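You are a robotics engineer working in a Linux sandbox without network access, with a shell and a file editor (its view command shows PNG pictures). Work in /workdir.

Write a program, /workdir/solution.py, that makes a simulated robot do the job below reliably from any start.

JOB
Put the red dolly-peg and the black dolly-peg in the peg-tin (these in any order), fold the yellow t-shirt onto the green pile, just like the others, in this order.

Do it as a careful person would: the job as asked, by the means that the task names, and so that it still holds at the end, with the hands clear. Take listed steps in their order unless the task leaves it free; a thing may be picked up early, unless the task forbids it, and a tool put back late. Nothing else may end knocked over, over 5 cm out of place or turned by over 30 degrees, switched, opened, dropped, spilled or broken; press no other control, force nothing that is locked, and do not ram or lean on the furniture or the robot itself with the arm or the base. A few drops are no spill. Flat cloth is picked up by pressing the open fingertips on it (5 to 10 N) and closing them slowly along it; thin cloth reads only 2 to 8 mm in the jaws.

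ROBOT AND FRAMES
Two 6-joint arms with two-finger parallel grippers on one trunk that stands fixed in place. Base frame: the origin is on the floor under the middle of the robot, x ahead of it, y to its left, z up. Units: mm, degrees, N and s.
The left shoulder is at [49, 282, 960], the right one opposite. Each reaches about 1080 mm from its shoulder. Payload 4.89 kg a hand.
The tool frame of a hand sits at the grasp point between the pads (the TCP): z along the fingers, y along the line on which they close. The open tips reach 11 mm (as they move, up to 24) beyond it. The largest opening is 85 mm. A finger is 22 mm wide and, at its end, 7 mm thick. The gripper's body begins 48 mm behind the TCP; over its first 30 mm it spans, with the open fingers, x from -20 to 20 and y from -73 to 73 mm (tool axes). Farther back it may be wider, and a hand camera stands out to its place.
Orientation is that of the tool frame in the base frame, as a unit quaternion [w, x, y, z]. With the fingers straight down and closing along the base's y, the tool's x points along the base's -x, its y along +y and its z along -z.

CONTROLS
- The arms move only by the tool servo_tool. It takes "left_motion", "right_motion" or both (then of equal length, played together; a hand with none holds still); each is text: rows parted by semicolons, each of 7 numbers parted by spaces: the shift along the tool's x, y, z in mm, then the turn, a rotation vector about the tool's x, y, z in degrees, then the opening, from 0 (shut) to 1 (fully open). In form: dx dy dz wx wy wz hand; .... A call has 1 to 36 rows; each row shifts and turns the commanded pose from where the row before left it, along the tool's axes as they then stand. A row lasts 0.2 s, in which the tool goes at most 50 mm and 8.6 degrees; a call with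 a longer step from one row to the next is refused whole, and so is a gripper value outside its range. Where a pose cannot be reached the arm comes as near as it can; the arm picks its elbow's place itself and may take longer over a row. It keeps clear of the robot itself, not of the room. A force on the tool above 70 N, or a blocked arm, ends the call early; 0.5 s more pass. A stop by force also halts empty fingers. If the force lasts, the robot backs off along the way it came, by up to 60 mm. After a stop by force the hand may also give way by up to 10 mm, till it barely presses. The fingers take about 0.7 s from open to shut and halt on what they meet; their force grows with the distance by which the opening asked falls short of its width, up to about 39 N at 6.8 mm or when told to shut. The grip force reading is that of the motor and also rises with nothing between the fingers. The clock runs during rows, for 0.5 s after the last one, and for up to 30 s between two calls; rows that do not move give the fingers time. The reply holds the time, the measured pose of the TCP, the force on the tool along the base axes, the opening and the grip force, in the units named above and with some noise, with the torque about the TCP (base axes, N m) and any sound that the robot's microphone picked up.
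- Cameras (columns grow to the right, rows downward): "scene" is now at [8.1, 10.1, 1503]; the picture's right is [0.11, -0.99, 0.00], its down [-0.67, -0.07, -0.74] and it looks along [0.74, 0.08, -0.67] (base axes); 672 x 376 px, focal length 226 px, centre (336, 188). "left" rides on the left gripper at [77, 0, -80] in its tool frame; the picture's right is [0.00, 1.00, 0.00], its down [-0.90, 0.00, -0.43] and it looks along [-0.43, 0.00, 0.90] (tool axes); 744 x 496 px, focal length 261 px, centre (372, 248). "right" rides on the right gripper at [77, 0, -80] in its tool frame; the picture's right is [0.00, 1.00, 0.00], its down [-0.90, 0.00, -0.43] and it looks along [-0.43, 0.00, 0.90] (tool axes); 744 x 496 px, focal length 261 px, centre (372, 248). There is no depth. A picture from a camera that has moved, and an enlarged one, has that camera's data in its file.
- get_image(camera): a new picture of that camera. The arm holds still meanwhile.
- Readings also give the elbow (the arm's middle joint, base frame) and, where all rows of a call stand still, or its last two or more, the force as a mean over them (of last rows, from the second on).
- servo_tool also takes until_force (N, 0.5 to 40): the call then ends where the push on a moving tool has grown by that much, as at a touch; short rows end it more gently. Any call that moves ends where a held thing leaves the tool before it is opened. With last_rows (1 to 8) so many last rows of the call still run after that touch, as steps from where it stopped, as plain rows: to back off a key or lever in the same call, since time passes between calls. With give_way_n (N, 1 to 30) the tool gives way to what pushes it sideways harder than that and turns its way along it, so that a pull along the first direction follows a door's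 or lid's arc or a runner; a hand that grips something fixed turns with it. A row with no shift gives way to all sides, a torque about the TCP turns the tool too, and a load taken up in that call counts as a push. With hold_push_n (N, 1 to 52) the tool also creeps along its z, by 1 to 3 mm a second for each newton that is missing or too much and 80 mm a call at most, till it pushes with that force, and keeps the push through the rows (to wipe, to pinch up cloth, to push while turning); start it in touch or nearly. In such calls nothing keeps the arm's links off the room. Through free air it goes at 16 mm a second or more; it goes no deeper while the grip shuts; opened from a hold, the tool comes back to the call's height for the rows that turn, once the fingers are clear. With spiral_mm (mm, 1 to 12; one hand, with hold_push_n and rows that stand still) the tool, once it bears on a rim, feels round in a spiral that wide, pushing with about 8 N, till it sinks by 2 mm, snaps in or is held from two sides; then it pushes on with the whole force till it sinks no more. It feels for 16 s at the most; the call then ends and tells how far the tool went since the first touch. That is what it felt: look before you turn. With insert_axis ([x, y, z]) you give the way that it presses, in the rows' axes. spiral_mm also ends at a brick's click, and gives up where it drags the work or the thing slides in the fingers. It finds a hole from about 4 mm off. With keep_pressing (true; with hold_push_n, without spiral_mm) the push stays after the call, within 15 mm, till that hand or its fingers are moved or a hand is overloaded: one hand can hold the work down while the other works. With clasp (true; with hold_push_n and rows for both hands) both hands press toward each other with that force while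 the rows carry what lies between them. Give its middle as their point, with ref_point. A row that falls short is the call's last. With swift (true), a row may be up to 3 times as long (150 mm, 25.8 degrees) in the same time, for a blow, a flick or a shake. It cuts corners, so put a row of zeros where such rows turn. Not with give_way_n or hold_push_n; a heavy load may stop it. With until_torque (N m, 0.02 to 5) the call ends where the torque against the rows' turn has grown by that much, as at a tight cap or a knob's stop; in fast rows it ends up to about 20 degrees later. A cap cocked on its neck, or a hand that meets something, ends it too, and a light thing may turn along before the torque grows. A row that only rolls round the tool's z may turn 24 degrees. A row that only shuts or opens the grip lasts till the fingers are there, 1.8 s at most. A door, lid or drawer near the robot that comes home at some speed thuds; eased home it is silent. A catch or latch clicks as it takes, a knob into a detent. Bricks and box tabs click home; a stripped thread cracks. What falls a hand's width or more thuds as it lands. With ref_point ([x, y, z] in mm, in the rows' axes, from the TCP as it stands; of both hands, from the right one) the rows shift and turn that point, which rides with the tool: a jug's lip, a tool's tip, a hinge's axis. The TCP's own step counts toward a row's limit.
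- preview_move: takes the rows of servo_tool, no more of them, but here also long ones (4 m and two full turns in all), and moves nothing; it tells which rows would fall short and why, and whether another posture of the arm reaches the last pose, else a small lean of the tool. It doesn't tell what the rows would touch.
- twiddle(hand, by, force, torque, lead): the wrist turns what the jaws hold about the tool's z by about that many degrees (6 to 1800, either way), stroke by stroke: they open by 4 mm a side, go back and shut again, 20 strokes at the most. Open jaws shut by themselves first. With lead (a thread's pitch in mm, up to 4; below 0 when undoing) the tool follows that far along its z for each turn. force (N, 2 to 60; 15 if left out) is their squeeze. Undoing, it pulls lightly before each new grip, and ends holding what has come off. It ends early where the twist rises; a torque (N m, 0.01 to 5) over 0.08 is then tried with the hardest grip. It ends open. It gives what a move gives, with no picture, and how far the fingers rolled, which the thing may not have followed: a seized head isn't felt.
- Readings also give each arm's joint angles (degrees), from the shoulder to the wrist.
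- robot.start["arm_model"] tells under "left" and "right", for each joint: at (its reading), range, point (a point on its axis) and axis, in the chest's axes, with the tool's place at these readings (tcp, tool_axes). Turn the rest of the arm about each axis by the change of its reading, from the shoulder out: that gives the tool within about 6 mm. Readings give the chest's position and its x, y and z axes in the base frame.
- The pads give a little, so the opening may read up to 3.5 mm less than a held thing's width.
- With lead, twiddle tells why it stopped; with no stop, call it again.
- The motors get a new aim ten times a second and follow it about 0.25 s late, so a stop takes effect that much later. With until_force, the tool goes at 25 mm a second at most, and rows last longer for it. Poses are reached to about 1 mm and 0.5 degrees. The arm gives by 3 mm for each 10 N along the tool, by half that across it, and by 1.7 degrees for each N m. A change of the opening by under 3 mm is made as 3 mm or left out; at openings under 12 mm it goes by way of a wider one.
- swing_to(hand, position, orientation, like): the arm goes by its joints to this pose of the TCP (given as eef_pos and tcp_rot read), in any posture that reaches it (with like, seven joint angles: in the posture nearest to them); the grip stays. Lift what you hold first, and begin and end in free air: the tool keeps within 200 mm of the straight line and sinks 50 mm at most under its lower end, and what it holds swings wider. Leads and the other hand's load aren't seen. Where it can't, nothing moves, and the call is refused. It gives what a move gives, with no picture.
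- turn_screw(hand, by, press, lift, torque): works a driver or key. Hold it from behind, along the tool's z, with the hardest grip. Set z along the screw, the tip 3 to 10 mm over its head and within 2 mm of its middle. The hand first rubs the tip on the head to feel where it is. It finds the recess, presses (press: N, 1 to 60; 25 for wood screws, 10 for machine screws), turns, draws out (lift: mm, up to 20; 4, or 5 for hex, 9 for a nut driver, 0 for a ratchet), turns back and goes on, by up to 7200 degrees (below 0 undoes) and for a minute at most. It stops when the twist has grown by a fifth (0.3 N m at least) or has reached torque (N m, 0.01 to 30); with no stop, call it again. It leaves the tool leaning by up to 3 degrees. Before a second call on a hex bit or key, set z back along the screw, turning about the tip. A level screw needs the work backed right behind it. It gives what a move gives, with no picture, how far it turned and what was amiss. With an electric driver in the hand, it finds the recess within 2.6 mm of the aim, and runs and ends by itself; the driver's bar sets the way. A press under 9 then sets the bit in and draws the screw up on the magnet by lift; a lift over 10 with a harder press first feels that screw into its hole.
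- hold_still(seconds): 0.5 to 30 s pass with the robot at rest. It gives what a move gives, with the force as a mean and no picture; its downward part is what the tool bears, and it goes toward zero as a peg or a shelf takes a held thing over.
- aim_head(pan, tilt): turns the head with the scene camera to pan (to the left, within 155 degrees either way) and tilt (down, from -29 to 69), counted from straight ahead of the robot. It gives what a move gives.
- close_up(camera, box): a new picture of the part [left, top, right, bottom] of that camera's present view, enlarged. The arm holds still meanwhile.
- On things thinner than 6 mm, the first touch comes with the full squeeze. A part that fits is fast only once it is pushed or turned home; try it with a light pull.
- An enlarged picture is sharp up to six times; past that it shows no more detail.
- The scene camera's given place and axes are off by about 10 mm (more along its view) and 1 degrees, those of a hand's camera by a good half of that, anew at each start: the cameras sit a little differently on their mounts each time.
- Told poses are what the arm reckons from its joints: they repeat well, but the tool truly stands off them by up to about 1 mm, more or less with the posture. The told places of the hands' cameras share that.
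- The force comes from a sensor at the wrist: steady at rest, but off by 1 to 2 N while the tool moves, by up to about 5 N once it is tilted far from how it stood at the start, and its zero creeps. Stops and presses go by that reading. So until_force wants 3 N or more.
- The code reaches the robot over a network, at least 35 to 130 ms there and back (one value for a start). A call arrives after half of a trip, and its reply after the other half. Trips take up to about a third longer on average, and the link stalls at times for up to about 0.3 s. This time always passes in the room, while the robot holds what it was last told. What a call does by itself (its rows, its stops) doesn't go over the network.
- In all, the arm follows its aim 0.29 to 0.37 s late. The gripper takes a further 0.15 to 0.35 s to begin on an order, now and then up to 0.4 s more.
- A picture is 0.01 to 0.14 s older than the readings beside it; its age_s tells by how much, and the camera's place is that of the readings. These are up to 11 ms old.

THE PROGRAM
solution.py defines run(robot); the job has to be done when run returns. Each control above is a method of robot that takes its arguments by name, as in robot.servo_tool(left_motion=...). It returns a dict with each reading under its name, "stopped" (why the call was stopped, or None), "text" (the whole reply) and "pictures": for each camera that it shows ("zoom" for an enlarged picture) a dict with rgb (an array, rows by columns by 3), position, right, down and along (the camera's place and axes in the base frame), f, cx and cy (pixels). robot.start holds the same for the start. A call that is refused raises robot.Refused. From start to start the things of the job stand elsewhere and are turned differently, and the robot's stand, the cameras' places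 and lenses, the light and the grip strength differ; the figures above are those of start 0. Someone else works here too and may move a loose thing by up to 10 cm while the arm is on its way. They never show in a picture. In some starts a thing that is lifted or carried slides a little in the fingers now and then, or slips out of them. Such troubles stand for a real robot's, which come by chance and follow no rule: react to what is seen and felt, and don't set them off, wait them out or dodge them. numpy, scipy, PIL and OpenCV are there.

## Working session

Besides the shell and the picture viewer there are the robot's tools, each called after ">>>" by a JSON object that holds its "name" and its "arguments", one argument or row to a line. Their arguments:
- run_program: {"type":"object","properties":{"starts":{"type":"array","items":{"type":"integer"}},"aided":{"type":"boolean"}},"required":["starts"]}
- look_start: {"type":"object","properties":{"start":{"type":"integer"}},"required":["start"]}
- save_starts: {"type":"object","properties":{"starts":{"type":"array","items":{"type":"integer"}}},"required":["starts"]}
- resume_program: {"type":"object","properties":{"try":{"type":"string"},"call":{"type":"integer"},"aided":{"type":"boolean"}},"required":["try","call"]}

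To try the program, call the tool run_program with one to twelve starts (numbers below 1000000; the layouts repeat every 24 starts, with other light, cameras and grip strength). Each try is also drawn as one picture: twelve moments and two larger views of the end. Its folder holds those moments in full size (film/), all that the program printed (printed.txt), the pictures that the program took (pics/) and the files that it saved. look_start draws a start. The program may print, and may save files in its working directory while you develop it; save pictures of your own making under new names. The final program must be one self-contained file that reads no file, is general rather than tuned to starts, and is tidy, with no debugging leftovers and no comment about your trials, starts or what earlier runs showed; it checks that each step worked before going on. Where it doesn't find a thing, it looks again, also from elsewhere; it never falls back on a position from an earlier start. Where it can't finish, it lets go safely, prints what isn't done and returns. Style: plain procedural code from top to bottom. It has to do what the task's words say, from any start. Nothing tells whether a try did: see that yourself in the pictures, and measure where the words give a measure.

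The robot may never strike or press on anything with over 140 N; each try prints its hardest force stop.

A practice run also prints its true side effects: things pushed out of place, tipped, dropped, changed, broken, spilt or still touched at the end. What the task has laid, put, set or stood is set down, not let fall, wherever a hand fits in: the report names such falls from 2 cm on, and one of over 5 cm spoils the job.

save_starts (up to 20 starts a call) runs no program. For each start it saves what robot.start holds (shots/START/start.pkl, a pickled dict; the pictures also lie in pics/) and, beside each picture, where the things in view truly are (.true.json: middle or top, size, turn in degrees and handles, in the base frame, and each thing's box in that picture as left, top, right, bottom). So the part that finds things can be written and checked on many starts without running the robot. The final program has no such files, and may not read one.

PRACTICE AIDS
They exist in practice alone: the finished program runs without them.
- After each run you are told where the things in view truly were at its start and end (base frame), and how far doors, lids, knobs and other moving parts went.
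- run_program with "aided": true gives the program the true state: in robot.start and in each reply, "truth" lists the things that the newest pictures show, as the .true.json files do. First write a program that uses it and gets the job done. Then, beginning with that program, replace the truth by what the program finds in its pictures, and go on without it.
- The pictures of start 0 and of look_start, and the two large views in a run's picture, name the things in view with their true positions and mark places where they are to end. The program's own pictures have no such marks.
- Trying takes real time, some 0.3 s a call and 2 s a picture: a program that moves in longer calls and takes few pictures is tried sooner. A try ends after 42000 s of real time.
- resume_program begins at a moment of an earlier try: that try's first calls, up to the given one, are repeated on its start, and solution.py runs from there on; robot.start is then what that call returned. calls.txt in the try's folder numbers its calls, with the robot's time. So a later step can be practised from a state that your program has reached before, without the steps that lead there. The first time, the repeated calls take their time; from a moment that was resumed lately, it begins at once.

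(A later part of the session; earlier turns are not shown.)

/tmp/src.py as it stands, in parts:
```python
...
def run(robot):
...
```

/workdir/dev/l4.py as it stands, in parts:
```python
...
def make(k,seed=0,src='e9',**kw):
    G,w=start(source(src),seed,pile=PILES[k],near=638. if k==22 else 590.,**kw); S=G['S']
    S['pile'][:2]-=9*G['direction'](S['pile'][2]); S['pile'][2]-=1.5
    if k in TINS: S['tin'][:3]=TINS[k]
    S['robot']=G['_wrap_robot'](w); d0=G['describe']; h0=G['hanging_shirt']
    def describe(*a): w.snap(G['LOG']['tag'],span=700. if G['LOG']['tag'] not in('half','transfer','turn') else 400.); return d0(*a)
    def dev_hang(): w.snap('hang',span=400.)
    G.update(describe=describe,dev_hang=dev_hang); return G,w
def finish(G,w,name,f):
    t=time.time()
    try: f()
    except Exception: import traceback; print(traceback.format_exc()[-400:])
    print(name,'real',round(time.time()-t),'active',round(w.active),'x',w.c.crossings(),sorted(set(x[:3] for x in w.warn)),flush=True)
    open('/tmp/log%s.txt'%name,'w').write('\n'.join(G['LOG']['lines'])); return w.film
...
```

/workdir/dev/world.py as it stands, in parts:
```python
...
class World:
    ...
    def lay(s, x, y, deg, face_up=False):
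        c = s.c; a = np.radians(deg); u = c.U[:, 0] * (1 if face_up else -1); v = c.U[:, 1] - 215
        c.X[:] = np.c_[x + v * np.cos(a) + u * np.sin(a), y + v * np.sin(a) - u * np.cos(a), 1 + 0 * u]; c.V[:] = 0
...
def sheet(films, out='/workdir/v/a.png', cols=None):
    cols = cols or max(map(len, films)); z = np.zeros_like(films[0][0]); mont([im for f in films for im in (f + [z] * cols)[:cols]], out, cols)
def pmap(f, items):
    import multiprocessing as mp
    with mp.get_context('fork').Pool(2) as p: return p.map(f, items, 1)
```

>>> {"name": "run_program", "arguments": {
  "starts": [1,9,10,20,22,23],
  "aided": true
}}

```text
start 1: the program ran to its end; ended at 67 s after 48 calls; force stops 1, the hardest at 70 N; side effects: none; picture: runs/012_start1/film.png
truly, at the start (base frame, mm): red dolly-peg middle [721.0, 0.0, 748.0], turned 8.0 degrees; peg tin top [1100.0, -369.0, 744.0], turned -96.0 degrees; black dolly-peg middle [698.0, -199.0, 748.0], turned -150.0 degrees; yellow harvest t-shirt middle [828.0, 282.0, 766.0], its own corners (two of the hem, then the upper outer ends) [[847.0, 281.0, 741.0], [797.0, 325.0, 741.0], [765.0, 353.0, 745.0], [913.0, 232.0, 741.0]], the middle of its top edge [792.0, 391.0, 741.0], 24% lying open; folded harvest t-shirt middle [785.0, -456.0, 771.0], turned -75.0 degrees; folded harvest t-shirt middle [784.0, -447.0, 750.0], turned -77.0 degrees
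truly, at the end (base frame, mm): red dolly-peg middle [721.0, 0.0, 748.0], turned 8.0 degrees; peg tin top [1100.0, -369.0, 744.0], turned -96.0 degrees; black dolly-peg middle [731.0, -360.0, 748.0], turned -158.0 degrees; yellow harvest t-shirt middle [828.0, 282.0, 766.0], its own corners (two of the hem, then the upper outer ends) [[847.0, 281.0, 741.0], [797.0, 325.0, 741.0], [765.0, 353.0, 745.0], [913.0, 232.0, 741.0]], the middle of its top edge [792.0, 391.0, 741.0], 24% lying open
seen [ 776. -459.   17.  222.  177.   39.] [([785.0, -456.0, 771.0], -75), ([784.0, -447.0, 750.0], -77)]
[ 776. -459.   17.] True [ 736. -201.    2.  218.  179.   39.] [([743.0, -202.0, 771.0], -88), ([744.0, -199.0, 750.0], -89)]
True [12. 15.  1.] 3
real 257

start 9: the program ran to its end; ended at 80 s after 48 calls; force stops 0; side effects: none; picture: runs/012_start9/film.png
truly, at the start (base frame, mm): red dolly-peg middle [680.0, -178.0, 748.0], turned 165.0 degrees; peg tin top [1058.0, -562.0, 744.0], turned -74.0 degrees; black dolly-peg middle [800.0, -306.0, 748.0], turned 20.0 degrees; yellow harvest t-shirt middle [769.0, 73.0, 766.0], its own corners (two of the hem, then the upper outer ends) [[784.0, 61.0, 741.0], [769.0, 126.0, 741.0], [759.0, 167.0, 745.0], [810.0, -17.0, 741.0]], the middle of its top edge [803.0, 182.0, 741.0], 24% lying open
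truly, at the end (base frame, mm): red dolly-peg middle [678.0, -154.0, 748.0], turned -175.0 degrees; peg tin top [1058.0, -562.0, 744.0], turned -74.0 degrees; black dolly-peg middle [780.0, -150.0, 748.0], turned 0.0 degrees; yellow harvest t-shirt middle [769.0, 72.0, 766.0], its own corners (two of the hem, then the upper outer ends) [[784.0, 61.0, 741.0], [769.0, 126.0, 741.0], [759.0, 167.0, 745.0], [810.0, -17.0, 741.0]], the middle of its top edge [803.0, 182.0, 741.0], 24% lying open
seen [ 820. -710.  -12.  224.  184.   37.] [([826.0, -713.0, 771.0], -102), ([825.0, -713.0, 750.0], -104)]
[ 820. -710.  -12.] True [ 755. -203.    3.  220.  184.   37.] [([762.0, -205.0, 771.0], -88), ([763.0, -202.0, 750.0], -89)]
True [-7.  6. -4.] 3
real 332

start 10: the program ran to its end; ended at 60 s after 43 calls; force stops 0; side effects: none; picture: runs/012_start10/film.png
truly, at the start (base frame, mm): red dolly-peg middle [708.0, 195.0, 748.0], turned 50.0 degrees; peg tin top [1075.0, -369.0, 744.0], turned -120.0 degrees; black dolly-peg middle [697.0, -20.0, 748.0], turned 132.0 degrees; yellow harvest t-shirt middle [888.0, 307.0, 766.0], its own corners (two of the hem, then the upper outer ends) [[905.0, 300.0, 741.0], [874.0, 359.0, 741.0], [853.0, 396.0, 745.0], [951.0, 231.0, 741.0]], the middle of its top edge [892.0, 422.0, 741.0], 24% lying open; folded harvest t-shirt middle [784.0, -365.0, 771.0], turned -120.0 degrees; folded harvest t-shirt middle [782.0, -357.0, 750.0], turned -122.0 degrees
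truly, at the end (base frame, mm): red dolly-peg middle [708.0, 195.0, 748.0], turned 50.0 degrees; peg tin top [1075.0, -369.0, 744.0], turned -120.0 degrees; black dolly-peg middle [697.0, -20.0, 748.0], turned 132.0 degrees; yellow harvest t-shirt middle [888.0, 307.0, 766.0], its own corners (two of the hem, then the upper outer ends) [[905.0, 300.0, 741.0], [874.0, 359.0, 741.0], [853.0, 396.0, 745.0], [951.0, 231.0, 741.0]], the middle of its top edge [892.0, 422.0, 741.0], 24% lying open
seen [ 780. -362.  -30.  216.  179.   40.] [([784.0, -365.0, 771.0], -120), ([782.0, -357.0, 750.0], -122)]
[ 780. -362.  -30.] True [ 746. -198.   -1.  219.  178.   40.] [([754.0, -199.0, 771.0], -91), ([753.0, -203.0, 750.0], -97)]
True [-10.  16.   4.] 2
real 226

start 20: the program ran to its end; ended at 73 s after 51 calls; force stops 0; side effects: none; picture: runs/012_start20/film.png
truly, at the start (base frame, mm): red dolly-peg middle [713.0, 171.0, 748.0], turned 180.0 degrees; black dolly-peg middle [671.0, 297.0, 748.0], turned 160.0 degrees; yellow harvest t-shirt middle [786.0, 458.0, 766.0], its own corners (two of the hem, then the upper outer ends) [[804.0, 458.0, 741.0], [753.0, 500.0, 741.0], [719.0, 526.0, 745.0], [873.0, 412.0, 741.0]], the middle of its top edge [745.0, 566.0, 741.0], 24% lying open; folded harvest t-shirt middle [846.0, -184.0, 771.0], turned -106.0 degrees; folded harvest t-shirt middle [844.0, -181.0, 750.0], turned -109.0 degrees
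truly, at the end (base frame, mm): red dolly-peg middle [713.0, 171.0, 748.0], turned 180.0 degrees; peg tin top [1069.0, -255.0, 744.0], turned -92.0 degrees; black dolly-peg middle [671.0, 297.0, 748.0], turned 160.0 degrees; yellow harvest t-shirt middle [786.0, 458.0, 766.0], its own corners (two of the hem, then the upper outer ends) [[804.0, 458.0, 741.0], [753.0, 500.0, 741.0], [719.0, 526.0, 745.0], [873.0, 412.0, 741.0]], the middle of its top edge [745.0, 566.0, 741.0], 24% lying open
seen [ 837. -181.  -16.  219.  178.   40.] [([846.0, -184.0, 771.0], -106), ([844.0, -181.0, 750.0], -109)]
[ 791. -422.  -15.] True [ 753. -199.    4.  218.  177.   40.] [([760.0, -200.0, 771.0], -86), ([760.0, -196.0, 750.0], -89)]
True [-15.  -4.   8.] 3
real 268

start 22: the program ran to its end; ended at 80 s after 56 calls; force stops 0; side effects: none; picture: runs/012_start22/film.png
truly, at the start (base frame, mm): red dolly-peg middle [847.0, 186.0, 748.0], turned 1.0 degrees; peg tin top [1074.0, -191.0, 744.0], turned -95.0 degrees; black dolly-peg middle [707.0, 216.0, 748.0], turned 19.0 degrees; yellow harvest t-shirt middle [848.0, 424.0, 766.0], its own corners (two of the hem, then the upper outer ends) [[864.0, 414.0, 741.0], [840.0, 476.0, 741.0], [825.0, 516.0, 745.0], [900.0, 340.0, 741.0]], the middle of its top edge [867.0, 537.0, 741.0], 24% lying open
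truly, at the end (base frame, mm): red dolly-peg middle [847.0, 186.0, 748.0], turned 1.0 degrees; peg tin top [1074.0, -191.0, 744.0], turned -95.0 degrees; black dolly-peg middle [707.0, 216.0, 748.0], turned 19.0 degrees; yellow harvest t-shirt middle [848.0, 424.0, 766.0], its own corners (two of the hem, then the upper outer ends) [[864.0, 414.0, 741.0], [840.0, 476.0, 741.0], [825.0, 516.0, 745.0], [900.0, 340.0, 741.0]], the middle of its top edge [867.0, 537.0, 741.0], 24% lying open
seen [ 851. -239.   -7.  221.  178.   40.] [([861.0, -241.0, 771.0], -97), ([860.0, -244.0, 750.0], -100)]
[ 838. -422.   -7.] True [ 798. -200.    2.  219.  178.   40.] [([807.0, -200.0, 771.0], -88), ([808.0, -198.0, 750.0], -89)]
True [-7. 12.  2.] 4
real 292

start 23: the program ran to its end; ended at 70 s after 51 calls; force stops 0; side effects: none; picture: runs/012_start23/film.png
truly, at the start (base frame, mm): red dolly-peg middle [642.0, 248.0, 748.0], turned 137.0 degrees; peg tin top [1066.0, -192.0, 744.0], turned -56.0 degrees; black dolly-peg middle [741.0, 161.0, 748.0], turned 50.0 degrees; yellow harvest t-shirt middle [817.0, 475.0, 766.0], its own corners (two of the hem, then the upper outer ends) [[836.0, 472.0, 741.0], [790.0, 521.0, 741.0], [760.0, 551.0, 745.0], [898.0, 418.0, 741.0]], the middle of its top edge [790.0, 586.0, 741.0], 24% lying open; folded harvest t-shirt middle [780.0, -223.0, 771.0], turned -64.0 degrees; folded harvest t-shirt middle [776.0, -223.0, 750.0], turned -66.0 degrees
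truly, at the end (base frame, mm): red dolly-peg middle [642.0, 248.0, 748.0], turned 137.0 degrees; peg tin top [1066.0, -192.0, 744.0], turned -56.0 degrees; black dolly-peg middle [741.0, 161.0, 748.0], turned 50.0 degrees; yellow harvest t-shirt middle [817.0, 475.0, 766.0], its own corners (two of the hem, then the upper outer ends) [[836.0, 472.0, 741.0], [790.0, 521.0, 741.0], [760.0, 551.0, 745.0], [898.0, 418.0, 741.0]], the middle of its top edge [790.0, 586.0, 741.0], 24% lying open
seen [ 774. -226.   27.  216.  178.   40.] [([780.0, -223.0, 771.0], -64), ([776.0, -223.0, 750.0], -66)]
[ 784. -417.   28.] True [ 729. -202.   21.  215.  178.   40.] [([734.0, -201.0, 771.0], -69), ([732.0, -201.0, 750.0], -70)]
True [-19.  -3.  -1.] 3
real 262
```

```bash
cd /workdir && ls runs/012_start1; sed -n '18,80p' runs/012_start1/log.txt | grep -v get_image | cut -c1-250
```

```text
calls.txt
film
film.png
log.txt
pics
pics.pkl
printed.txt
solution.py
#21 t=23.6 real 20 rows 8 {'swift': True} l [539.3, 610.3, 1130.0] F[-0.3, 0.3, -1.2] w85.1 g0 r [539.6, -609.7, 1130.0] F[0.4, 0.4, 0.4] w85.1 g0 
#22 close_up scene {'centre': [828, 282, 766], 'top_z': 813, 'own_corners': [[847, 281, 741], [797, 325, 741], [765, 353, 745], [913, 232, 741]], 'lies_open': 0.24, 'neck': [792, 391, 741]}
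#23 t=27.3 real 10 rows 12 {'swift': True} l [627.4, -195.6, 1129.8] F[-0.4, 1.6, -0.4] w85.1 g0 r [730.0, -605.6, 1129.6] F[0.8, 0.1, -0.5] w85.1 g0 
   pile [776.1, -458.7, 17.1, 221.6, 176.7, 39.4] [([785.0, -456.0, 771.0], -75.0), ([784.0, -447.0, 750.0], -77.0)]
#26 t=28.6 real 3 rows 1  l [621.2, -190.4, 1130.1] F[1.0, 0.2, -0.4] w85.1 g0 r [729.4, -608.3, 1129.6] F[0.2, -0.1, 0.2] w85.1 g0 
   pile [776.4, -459.3, 17.0, 221.9, 176.6, 39.4] [([785.0, -456.0, 771.0], -75.0), ([784.0, -447.0, 750.0], -77.0)]
   push 1.0 right 22.0 1 [-36.4, 269.3] -17.0 -0.8 9.8
#29 t=33.0 real 12 rows 12 {'swift': True} l [540.4, 610.7, 1130.2] F[-0.5, 1.0, -0.9] w85.1 g0 r [802.4, -582.5, 863.6] F[0.7, 1.3, 0.6] w85.1 g0 
#30 t=39.0 real 25 rows 22  r [730.4, -317.8, 863.3] F[0.2, 1.3, 0.0] w85.1 g0 
#31 t=41.9 real 9 rows 11 {'swift': True} l [730.0, -40.1, 1129.4] F[-0.1, 0.8, -0.5] w85.1 g0 r [729.5, -340.5, 1129.5] F[-0.4, 0.1, -0.5] w85.1 g0 
   pile [736.5, -201.2, 2.4, 218.3, 179.4, 39.4] [([743.0, -202.0, 771.0], -88.0), ([744.0, -199.0, 750.0], -89.0)]
#34 close_up scene {'centre': [828, 282, 766], 'top_z': 813, 'own_corners': [[847, 281, 741], [797, 325, 741], [765, 353, 745], [913, 232, 741]], 'lies_open': 0.24, 'neck': [792, 391, 741]}
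#35 t=43.3 real 3 rows 1  l [729.7, -50.7, 1130.4] F[0.1, 0.2, -0.3] w85.1 g0 r [730.2, -351.3, 1129.3] F[0.4, 0.5, 0.0] w85.1 g0 
   pile [736.6, -201.5, 2.7, 219.1, 178.2, 39.4] [([743.0, -202.0, 771.0], -88.0), ([744.0, -199.0, 750.0], -89.0)]
   push 1.0 right 22.0 1 [39.9, -257.8] 14.3 -1.1 -5.9
#38 t=46.5 real 8 rows 10 {'swift': True} l [539.7, 611.0, 1130.1] F[-1.3, -0.3, -0.5] w85.1 g0 r [724.4, -75.1, 863.1] F[-0.1, -1.4, -0.6] w85.1 g0 
#39 t=49.6 real 16 rows 21  r [734.6, -229.0, 764.9] F[0.2, 0.0, 2.3] w86.1 g1 stopped in row 13 (right hand): the force on the tool passed its limit at 70 N (the readin
#40 t=53.0 real 11 rows 13 {'swift': True} l [620.5, -191.6, 1132.0] F[0.9, 0.4, -0.4] w85.1 g0 r [727.5, -608.8, 1130.8] F[0.5, 0.1, -1.0] w85.1 g0 
   pile [756.4, -332.6, 8.6, 219.1, 177.1, 39.4] [([766.0, -332.0, 771.0], -82.0), ([768.0, -323.0, 750.0], -83.0)]
   push 1.0 right 22.0 1 [20.0, -126.7] 8.4 -3.8 -3.0
#43 t=56.6 real 10 rows 12 {'swift': True} l [540.0, 610.8, 1130.2] F[-0.1, 0.0, -0.3] w85.1 g0 r [733.7, -208.7, 863.2] F[0.1, -1.1, -0.5] w85.1 g0 
#44 t=60.5 real 17 rows 16  r [735.0, -337.3, 864.3] F[0.3, -1.1, -0.5] w85.1 g0 
#45 t=63.8 real 9 rows 12 {'swift': True} l [620.7, -191.1, 1132.1] F[0.4, 0.0, -1.4] w85.1 g0 r [727.5, -609.0, 1130.0] F[0.5, -0.5, -0.1] w85.1 g0 
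   pile [787.9, -444.7, 18.5, 217.6, 179.3, 39.4] [([797.0, -443.0, 771.0], -72.0), ([797.0, -440.0, 750.0], -73.0)]
#48 t=67.3 real 9 rows 12 {'swift': True} l [539.1, 610.5, 1130.7] F[-0.3, 0.8, 0.0] w85.1 g0 r [537.8, -610.5, 1129.4] F[0.6, -0.1, -0.4] w85.1 g0 
```

View /workdir/runs/012_start1/film.png

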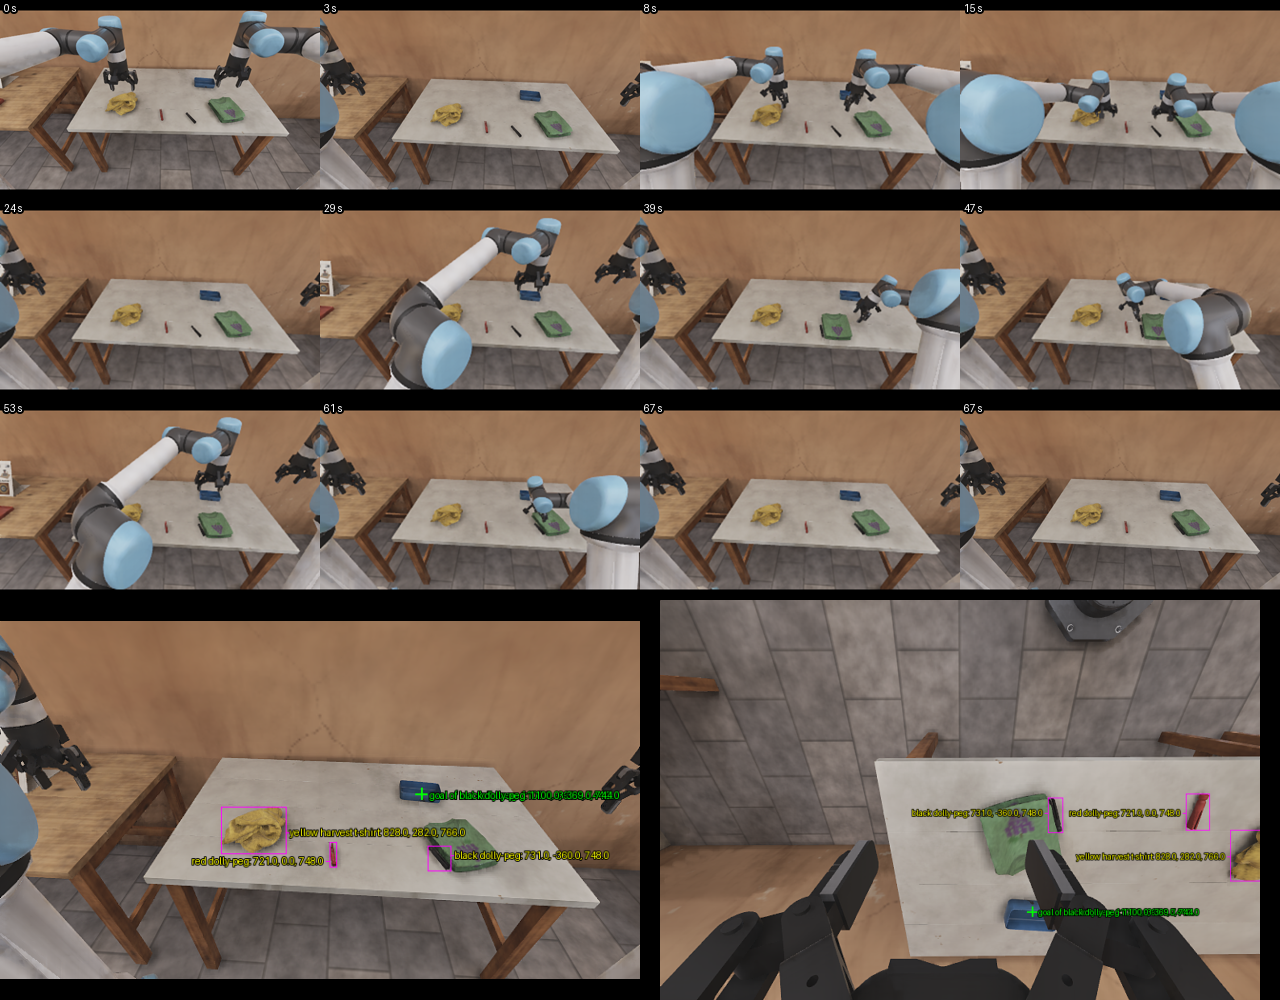

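```bash
cd /workdir && cat > dev/l7.py <<'E'
from l4 import *
def one(k):
    G,w=make(k); G['P'].update(G['VARIANTS'].get(k,{})); S=G['S']; w.lay(900,700,0); w.c.run(.1); G['make_room']()
    w.lay(w.edges[0]+228,G['work_middle'](),np.random.default_rng(k).uniform(-5,5)); w.c.run(.3); G['make_room']=lambda:0
    return finish(G,w,k,G['chain'])
if __name__=='__main__': sheet(pmap(one,[int(a) for a in sys.argv[1:]]))
E
time python dev/l7.py 0 1 3 5 9 10 19 20 22; grep -h WARN /tmp/log{0,1,3,5,9,10,19,20,22}.txt | head -30
```

```text
half [236. 185.]; transfer [228. 205.]; at [  -8. -131.] 0
False [-28.   1.  -1.]
0 real 22 active 25 x 275 [('reach', 'left', 'half'), ('reach', 'right', 'transfer')]
half [236. 185.]; turn [250. 210.]; transfer [240. 203.]; at [  -2. -157.] 0
False [-86. 265. -17.]
1 real 39 active 44 x 25 [('reach', 'left', 'half'), ('reach', 'right', 'half'), ('reach', 'right', 'turn')]
half [235. 186.]; turn [223. 198.]; transfer [183. 160.]; at [296. -77.] -7
True [-9. -1.  0.]
3 real 29 active 27 x 463 [('arms', '', 'turn'), ('reach', 'left', 'half'), ('reach', 'right', 'half'), ('reach', 'right', 'turn')]
half [234. 185.]; transfer [234. 186.]; at [  -4. -127.] 4
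False [-27.  -1.  -2.]
5 real 25 active 30 x 428 [('reach', 'left', 'half'), ('reach', 'right', 'half')]
half [235. 185.]; turn [252. 199.]; transfer [231. 195.]; at [   5. -142.] -1
False [-23.  18.   2.]
9 real 37 active 45 x 303 [('reach', 'left', 'half'), ('reach', 'right', 'half'), ('reach', 'right', 'turn')]
half [236. 186.]; turn [214. 196.]; transfer [230. 180.]; at [   5. -112.] -3
True [-10. -10.  -8.]
10 real 30 active 33 x 238 [('arms', '', 'transfer'), ('reach', 'left', 'half'), ('reach', 'right', 'half'), ('reach', 'right', 'turn')]
half [236. 185.]; transfer [237. 205.]; at [  -6. -125.] 0
True [-9. -9. -4.]
19 real 20 active 25 x 454 [('reach', 'left', 'half'), ('reach', 'right', 'half')]
half [234. 186.]; turn [248. 212.]; transfer [250. 197.]; at [   1. -159.] -1
False [-32.  -1.  -0.]
20 real 33 active 38 x 246 [('reach', 'left', 'half'), ('reach', 'right', 'half'), ('reach', 'right', 'turn')]
half [237. 186.]; turn [239. 228.]; transfer [225. 194.]; at [   4. -142.] 0
False [-24.   8.   0.]
22 real 33 active 38 x 599 [('reach', 'left', 'half'), ('reach', 'right', 'half'), ('reach', 'right', 'turn')]
   WARN reach left [827.4, 135.1, 846.3] [-16.2, -89.7, 0.9]
   WARN reach left [817.8, 138.7, 880.8] [-12.3, -89.9, 0.9]
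   WARN reach right [797.1, -68.1, 869.9] [-5.6, -39.2, 0.7]
   WARN reach left [825.3, 87.9, 846.8] [-12.4, -89.6, 0.9]
   WARN reach right [825.6, -89.2, 846.9] [-12.5, 89.7, 0.9]
   WARN reach left [816.0, 91.9, 880.7] [-8.5, -89.7, 0.9]
   WARN reach right [816.2, -93.2, 880.7] [-8.7, 89.9, 0.9]
   WARN reach right [805.9, 21.3, 781.2] [158.4, 165.1, 0.6]
   WARN reach right [803.5, 4.9, 782.2] [170.5, 166.0, 0.5]
   WARN reach right [799.9, -15.6, 801.0] [184.7, 168.6, 0.5]
   WARN reach right [796.0, -37.5, 821.1] [198.7, 171.6, 0.5]
   WARN reach right [786.4, -42.4, 857.0] [212.1, 172.2, 0.5]
   WARN reach right [771.4, -49.2, 914.5] [228.0, 169.5, 0.5]
   WARN reach left [828.6, 85.6, 847.7] [-14.1, -91.6, 0.9]
   WARN reach right [822.9, -91.2, 845.9] [-10.4, 87.5, 0.9]
   WARN reach left [819.3, 89.6, 881.4] [-10.4, -91.8, 0.9]
   WARN reach right [813.4, -95.4, 880.6] [-6.3, 87.7, 0.9]
   WARN reach right [787.2, -109.2, 802.2] [256.3, 165.1, 0.6]
   WARN reach right [792.3, -107.3, 803.5] [242.2, 165.0, 0.6]
   WARN reach right [799.7, -104.9, 831.6] [114.3, 139.1, 0.3]
   WARN reach right [801.4, -104.3, 838.8] [74.4, 126.4, 0.3]
   WARN arms -1.2 [662.0, -98.1, 777.2] [801.4, -104.3, 838.8]
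   WARN arms -11.6 [662.7, -98.8, 775.1] [802.3, -104.0, 842.4]
   WARN arms -11.6 [662.7, -98.8, 775.1] [802.3, -104.0, 842.4]
   WARN reach right [798.2, -115.3, 843.4] [61.9, 119.2, 0.3]
   WARN arms -15.1 [658.4, -105.7, 783.9] [798.2, -115.3, 843.4]
   WARN reach right [788.7, -141.5, 845.6] [70.6, 114.3, 0.3]
   WARN arms -23.2 [648.6, -121.9, 804.5] [788.7, -141.5, 845.6]
   WARN reach right [778.4, -169.6, 848.0] [78.6, 107.6, 0.3]
   WARN arms -31.3 [638.0, -139.3, 826.6] [778.4, -169.6, 848.0]
real	2m23.150s
user	4m29.120s
sys	0m0.753s
```

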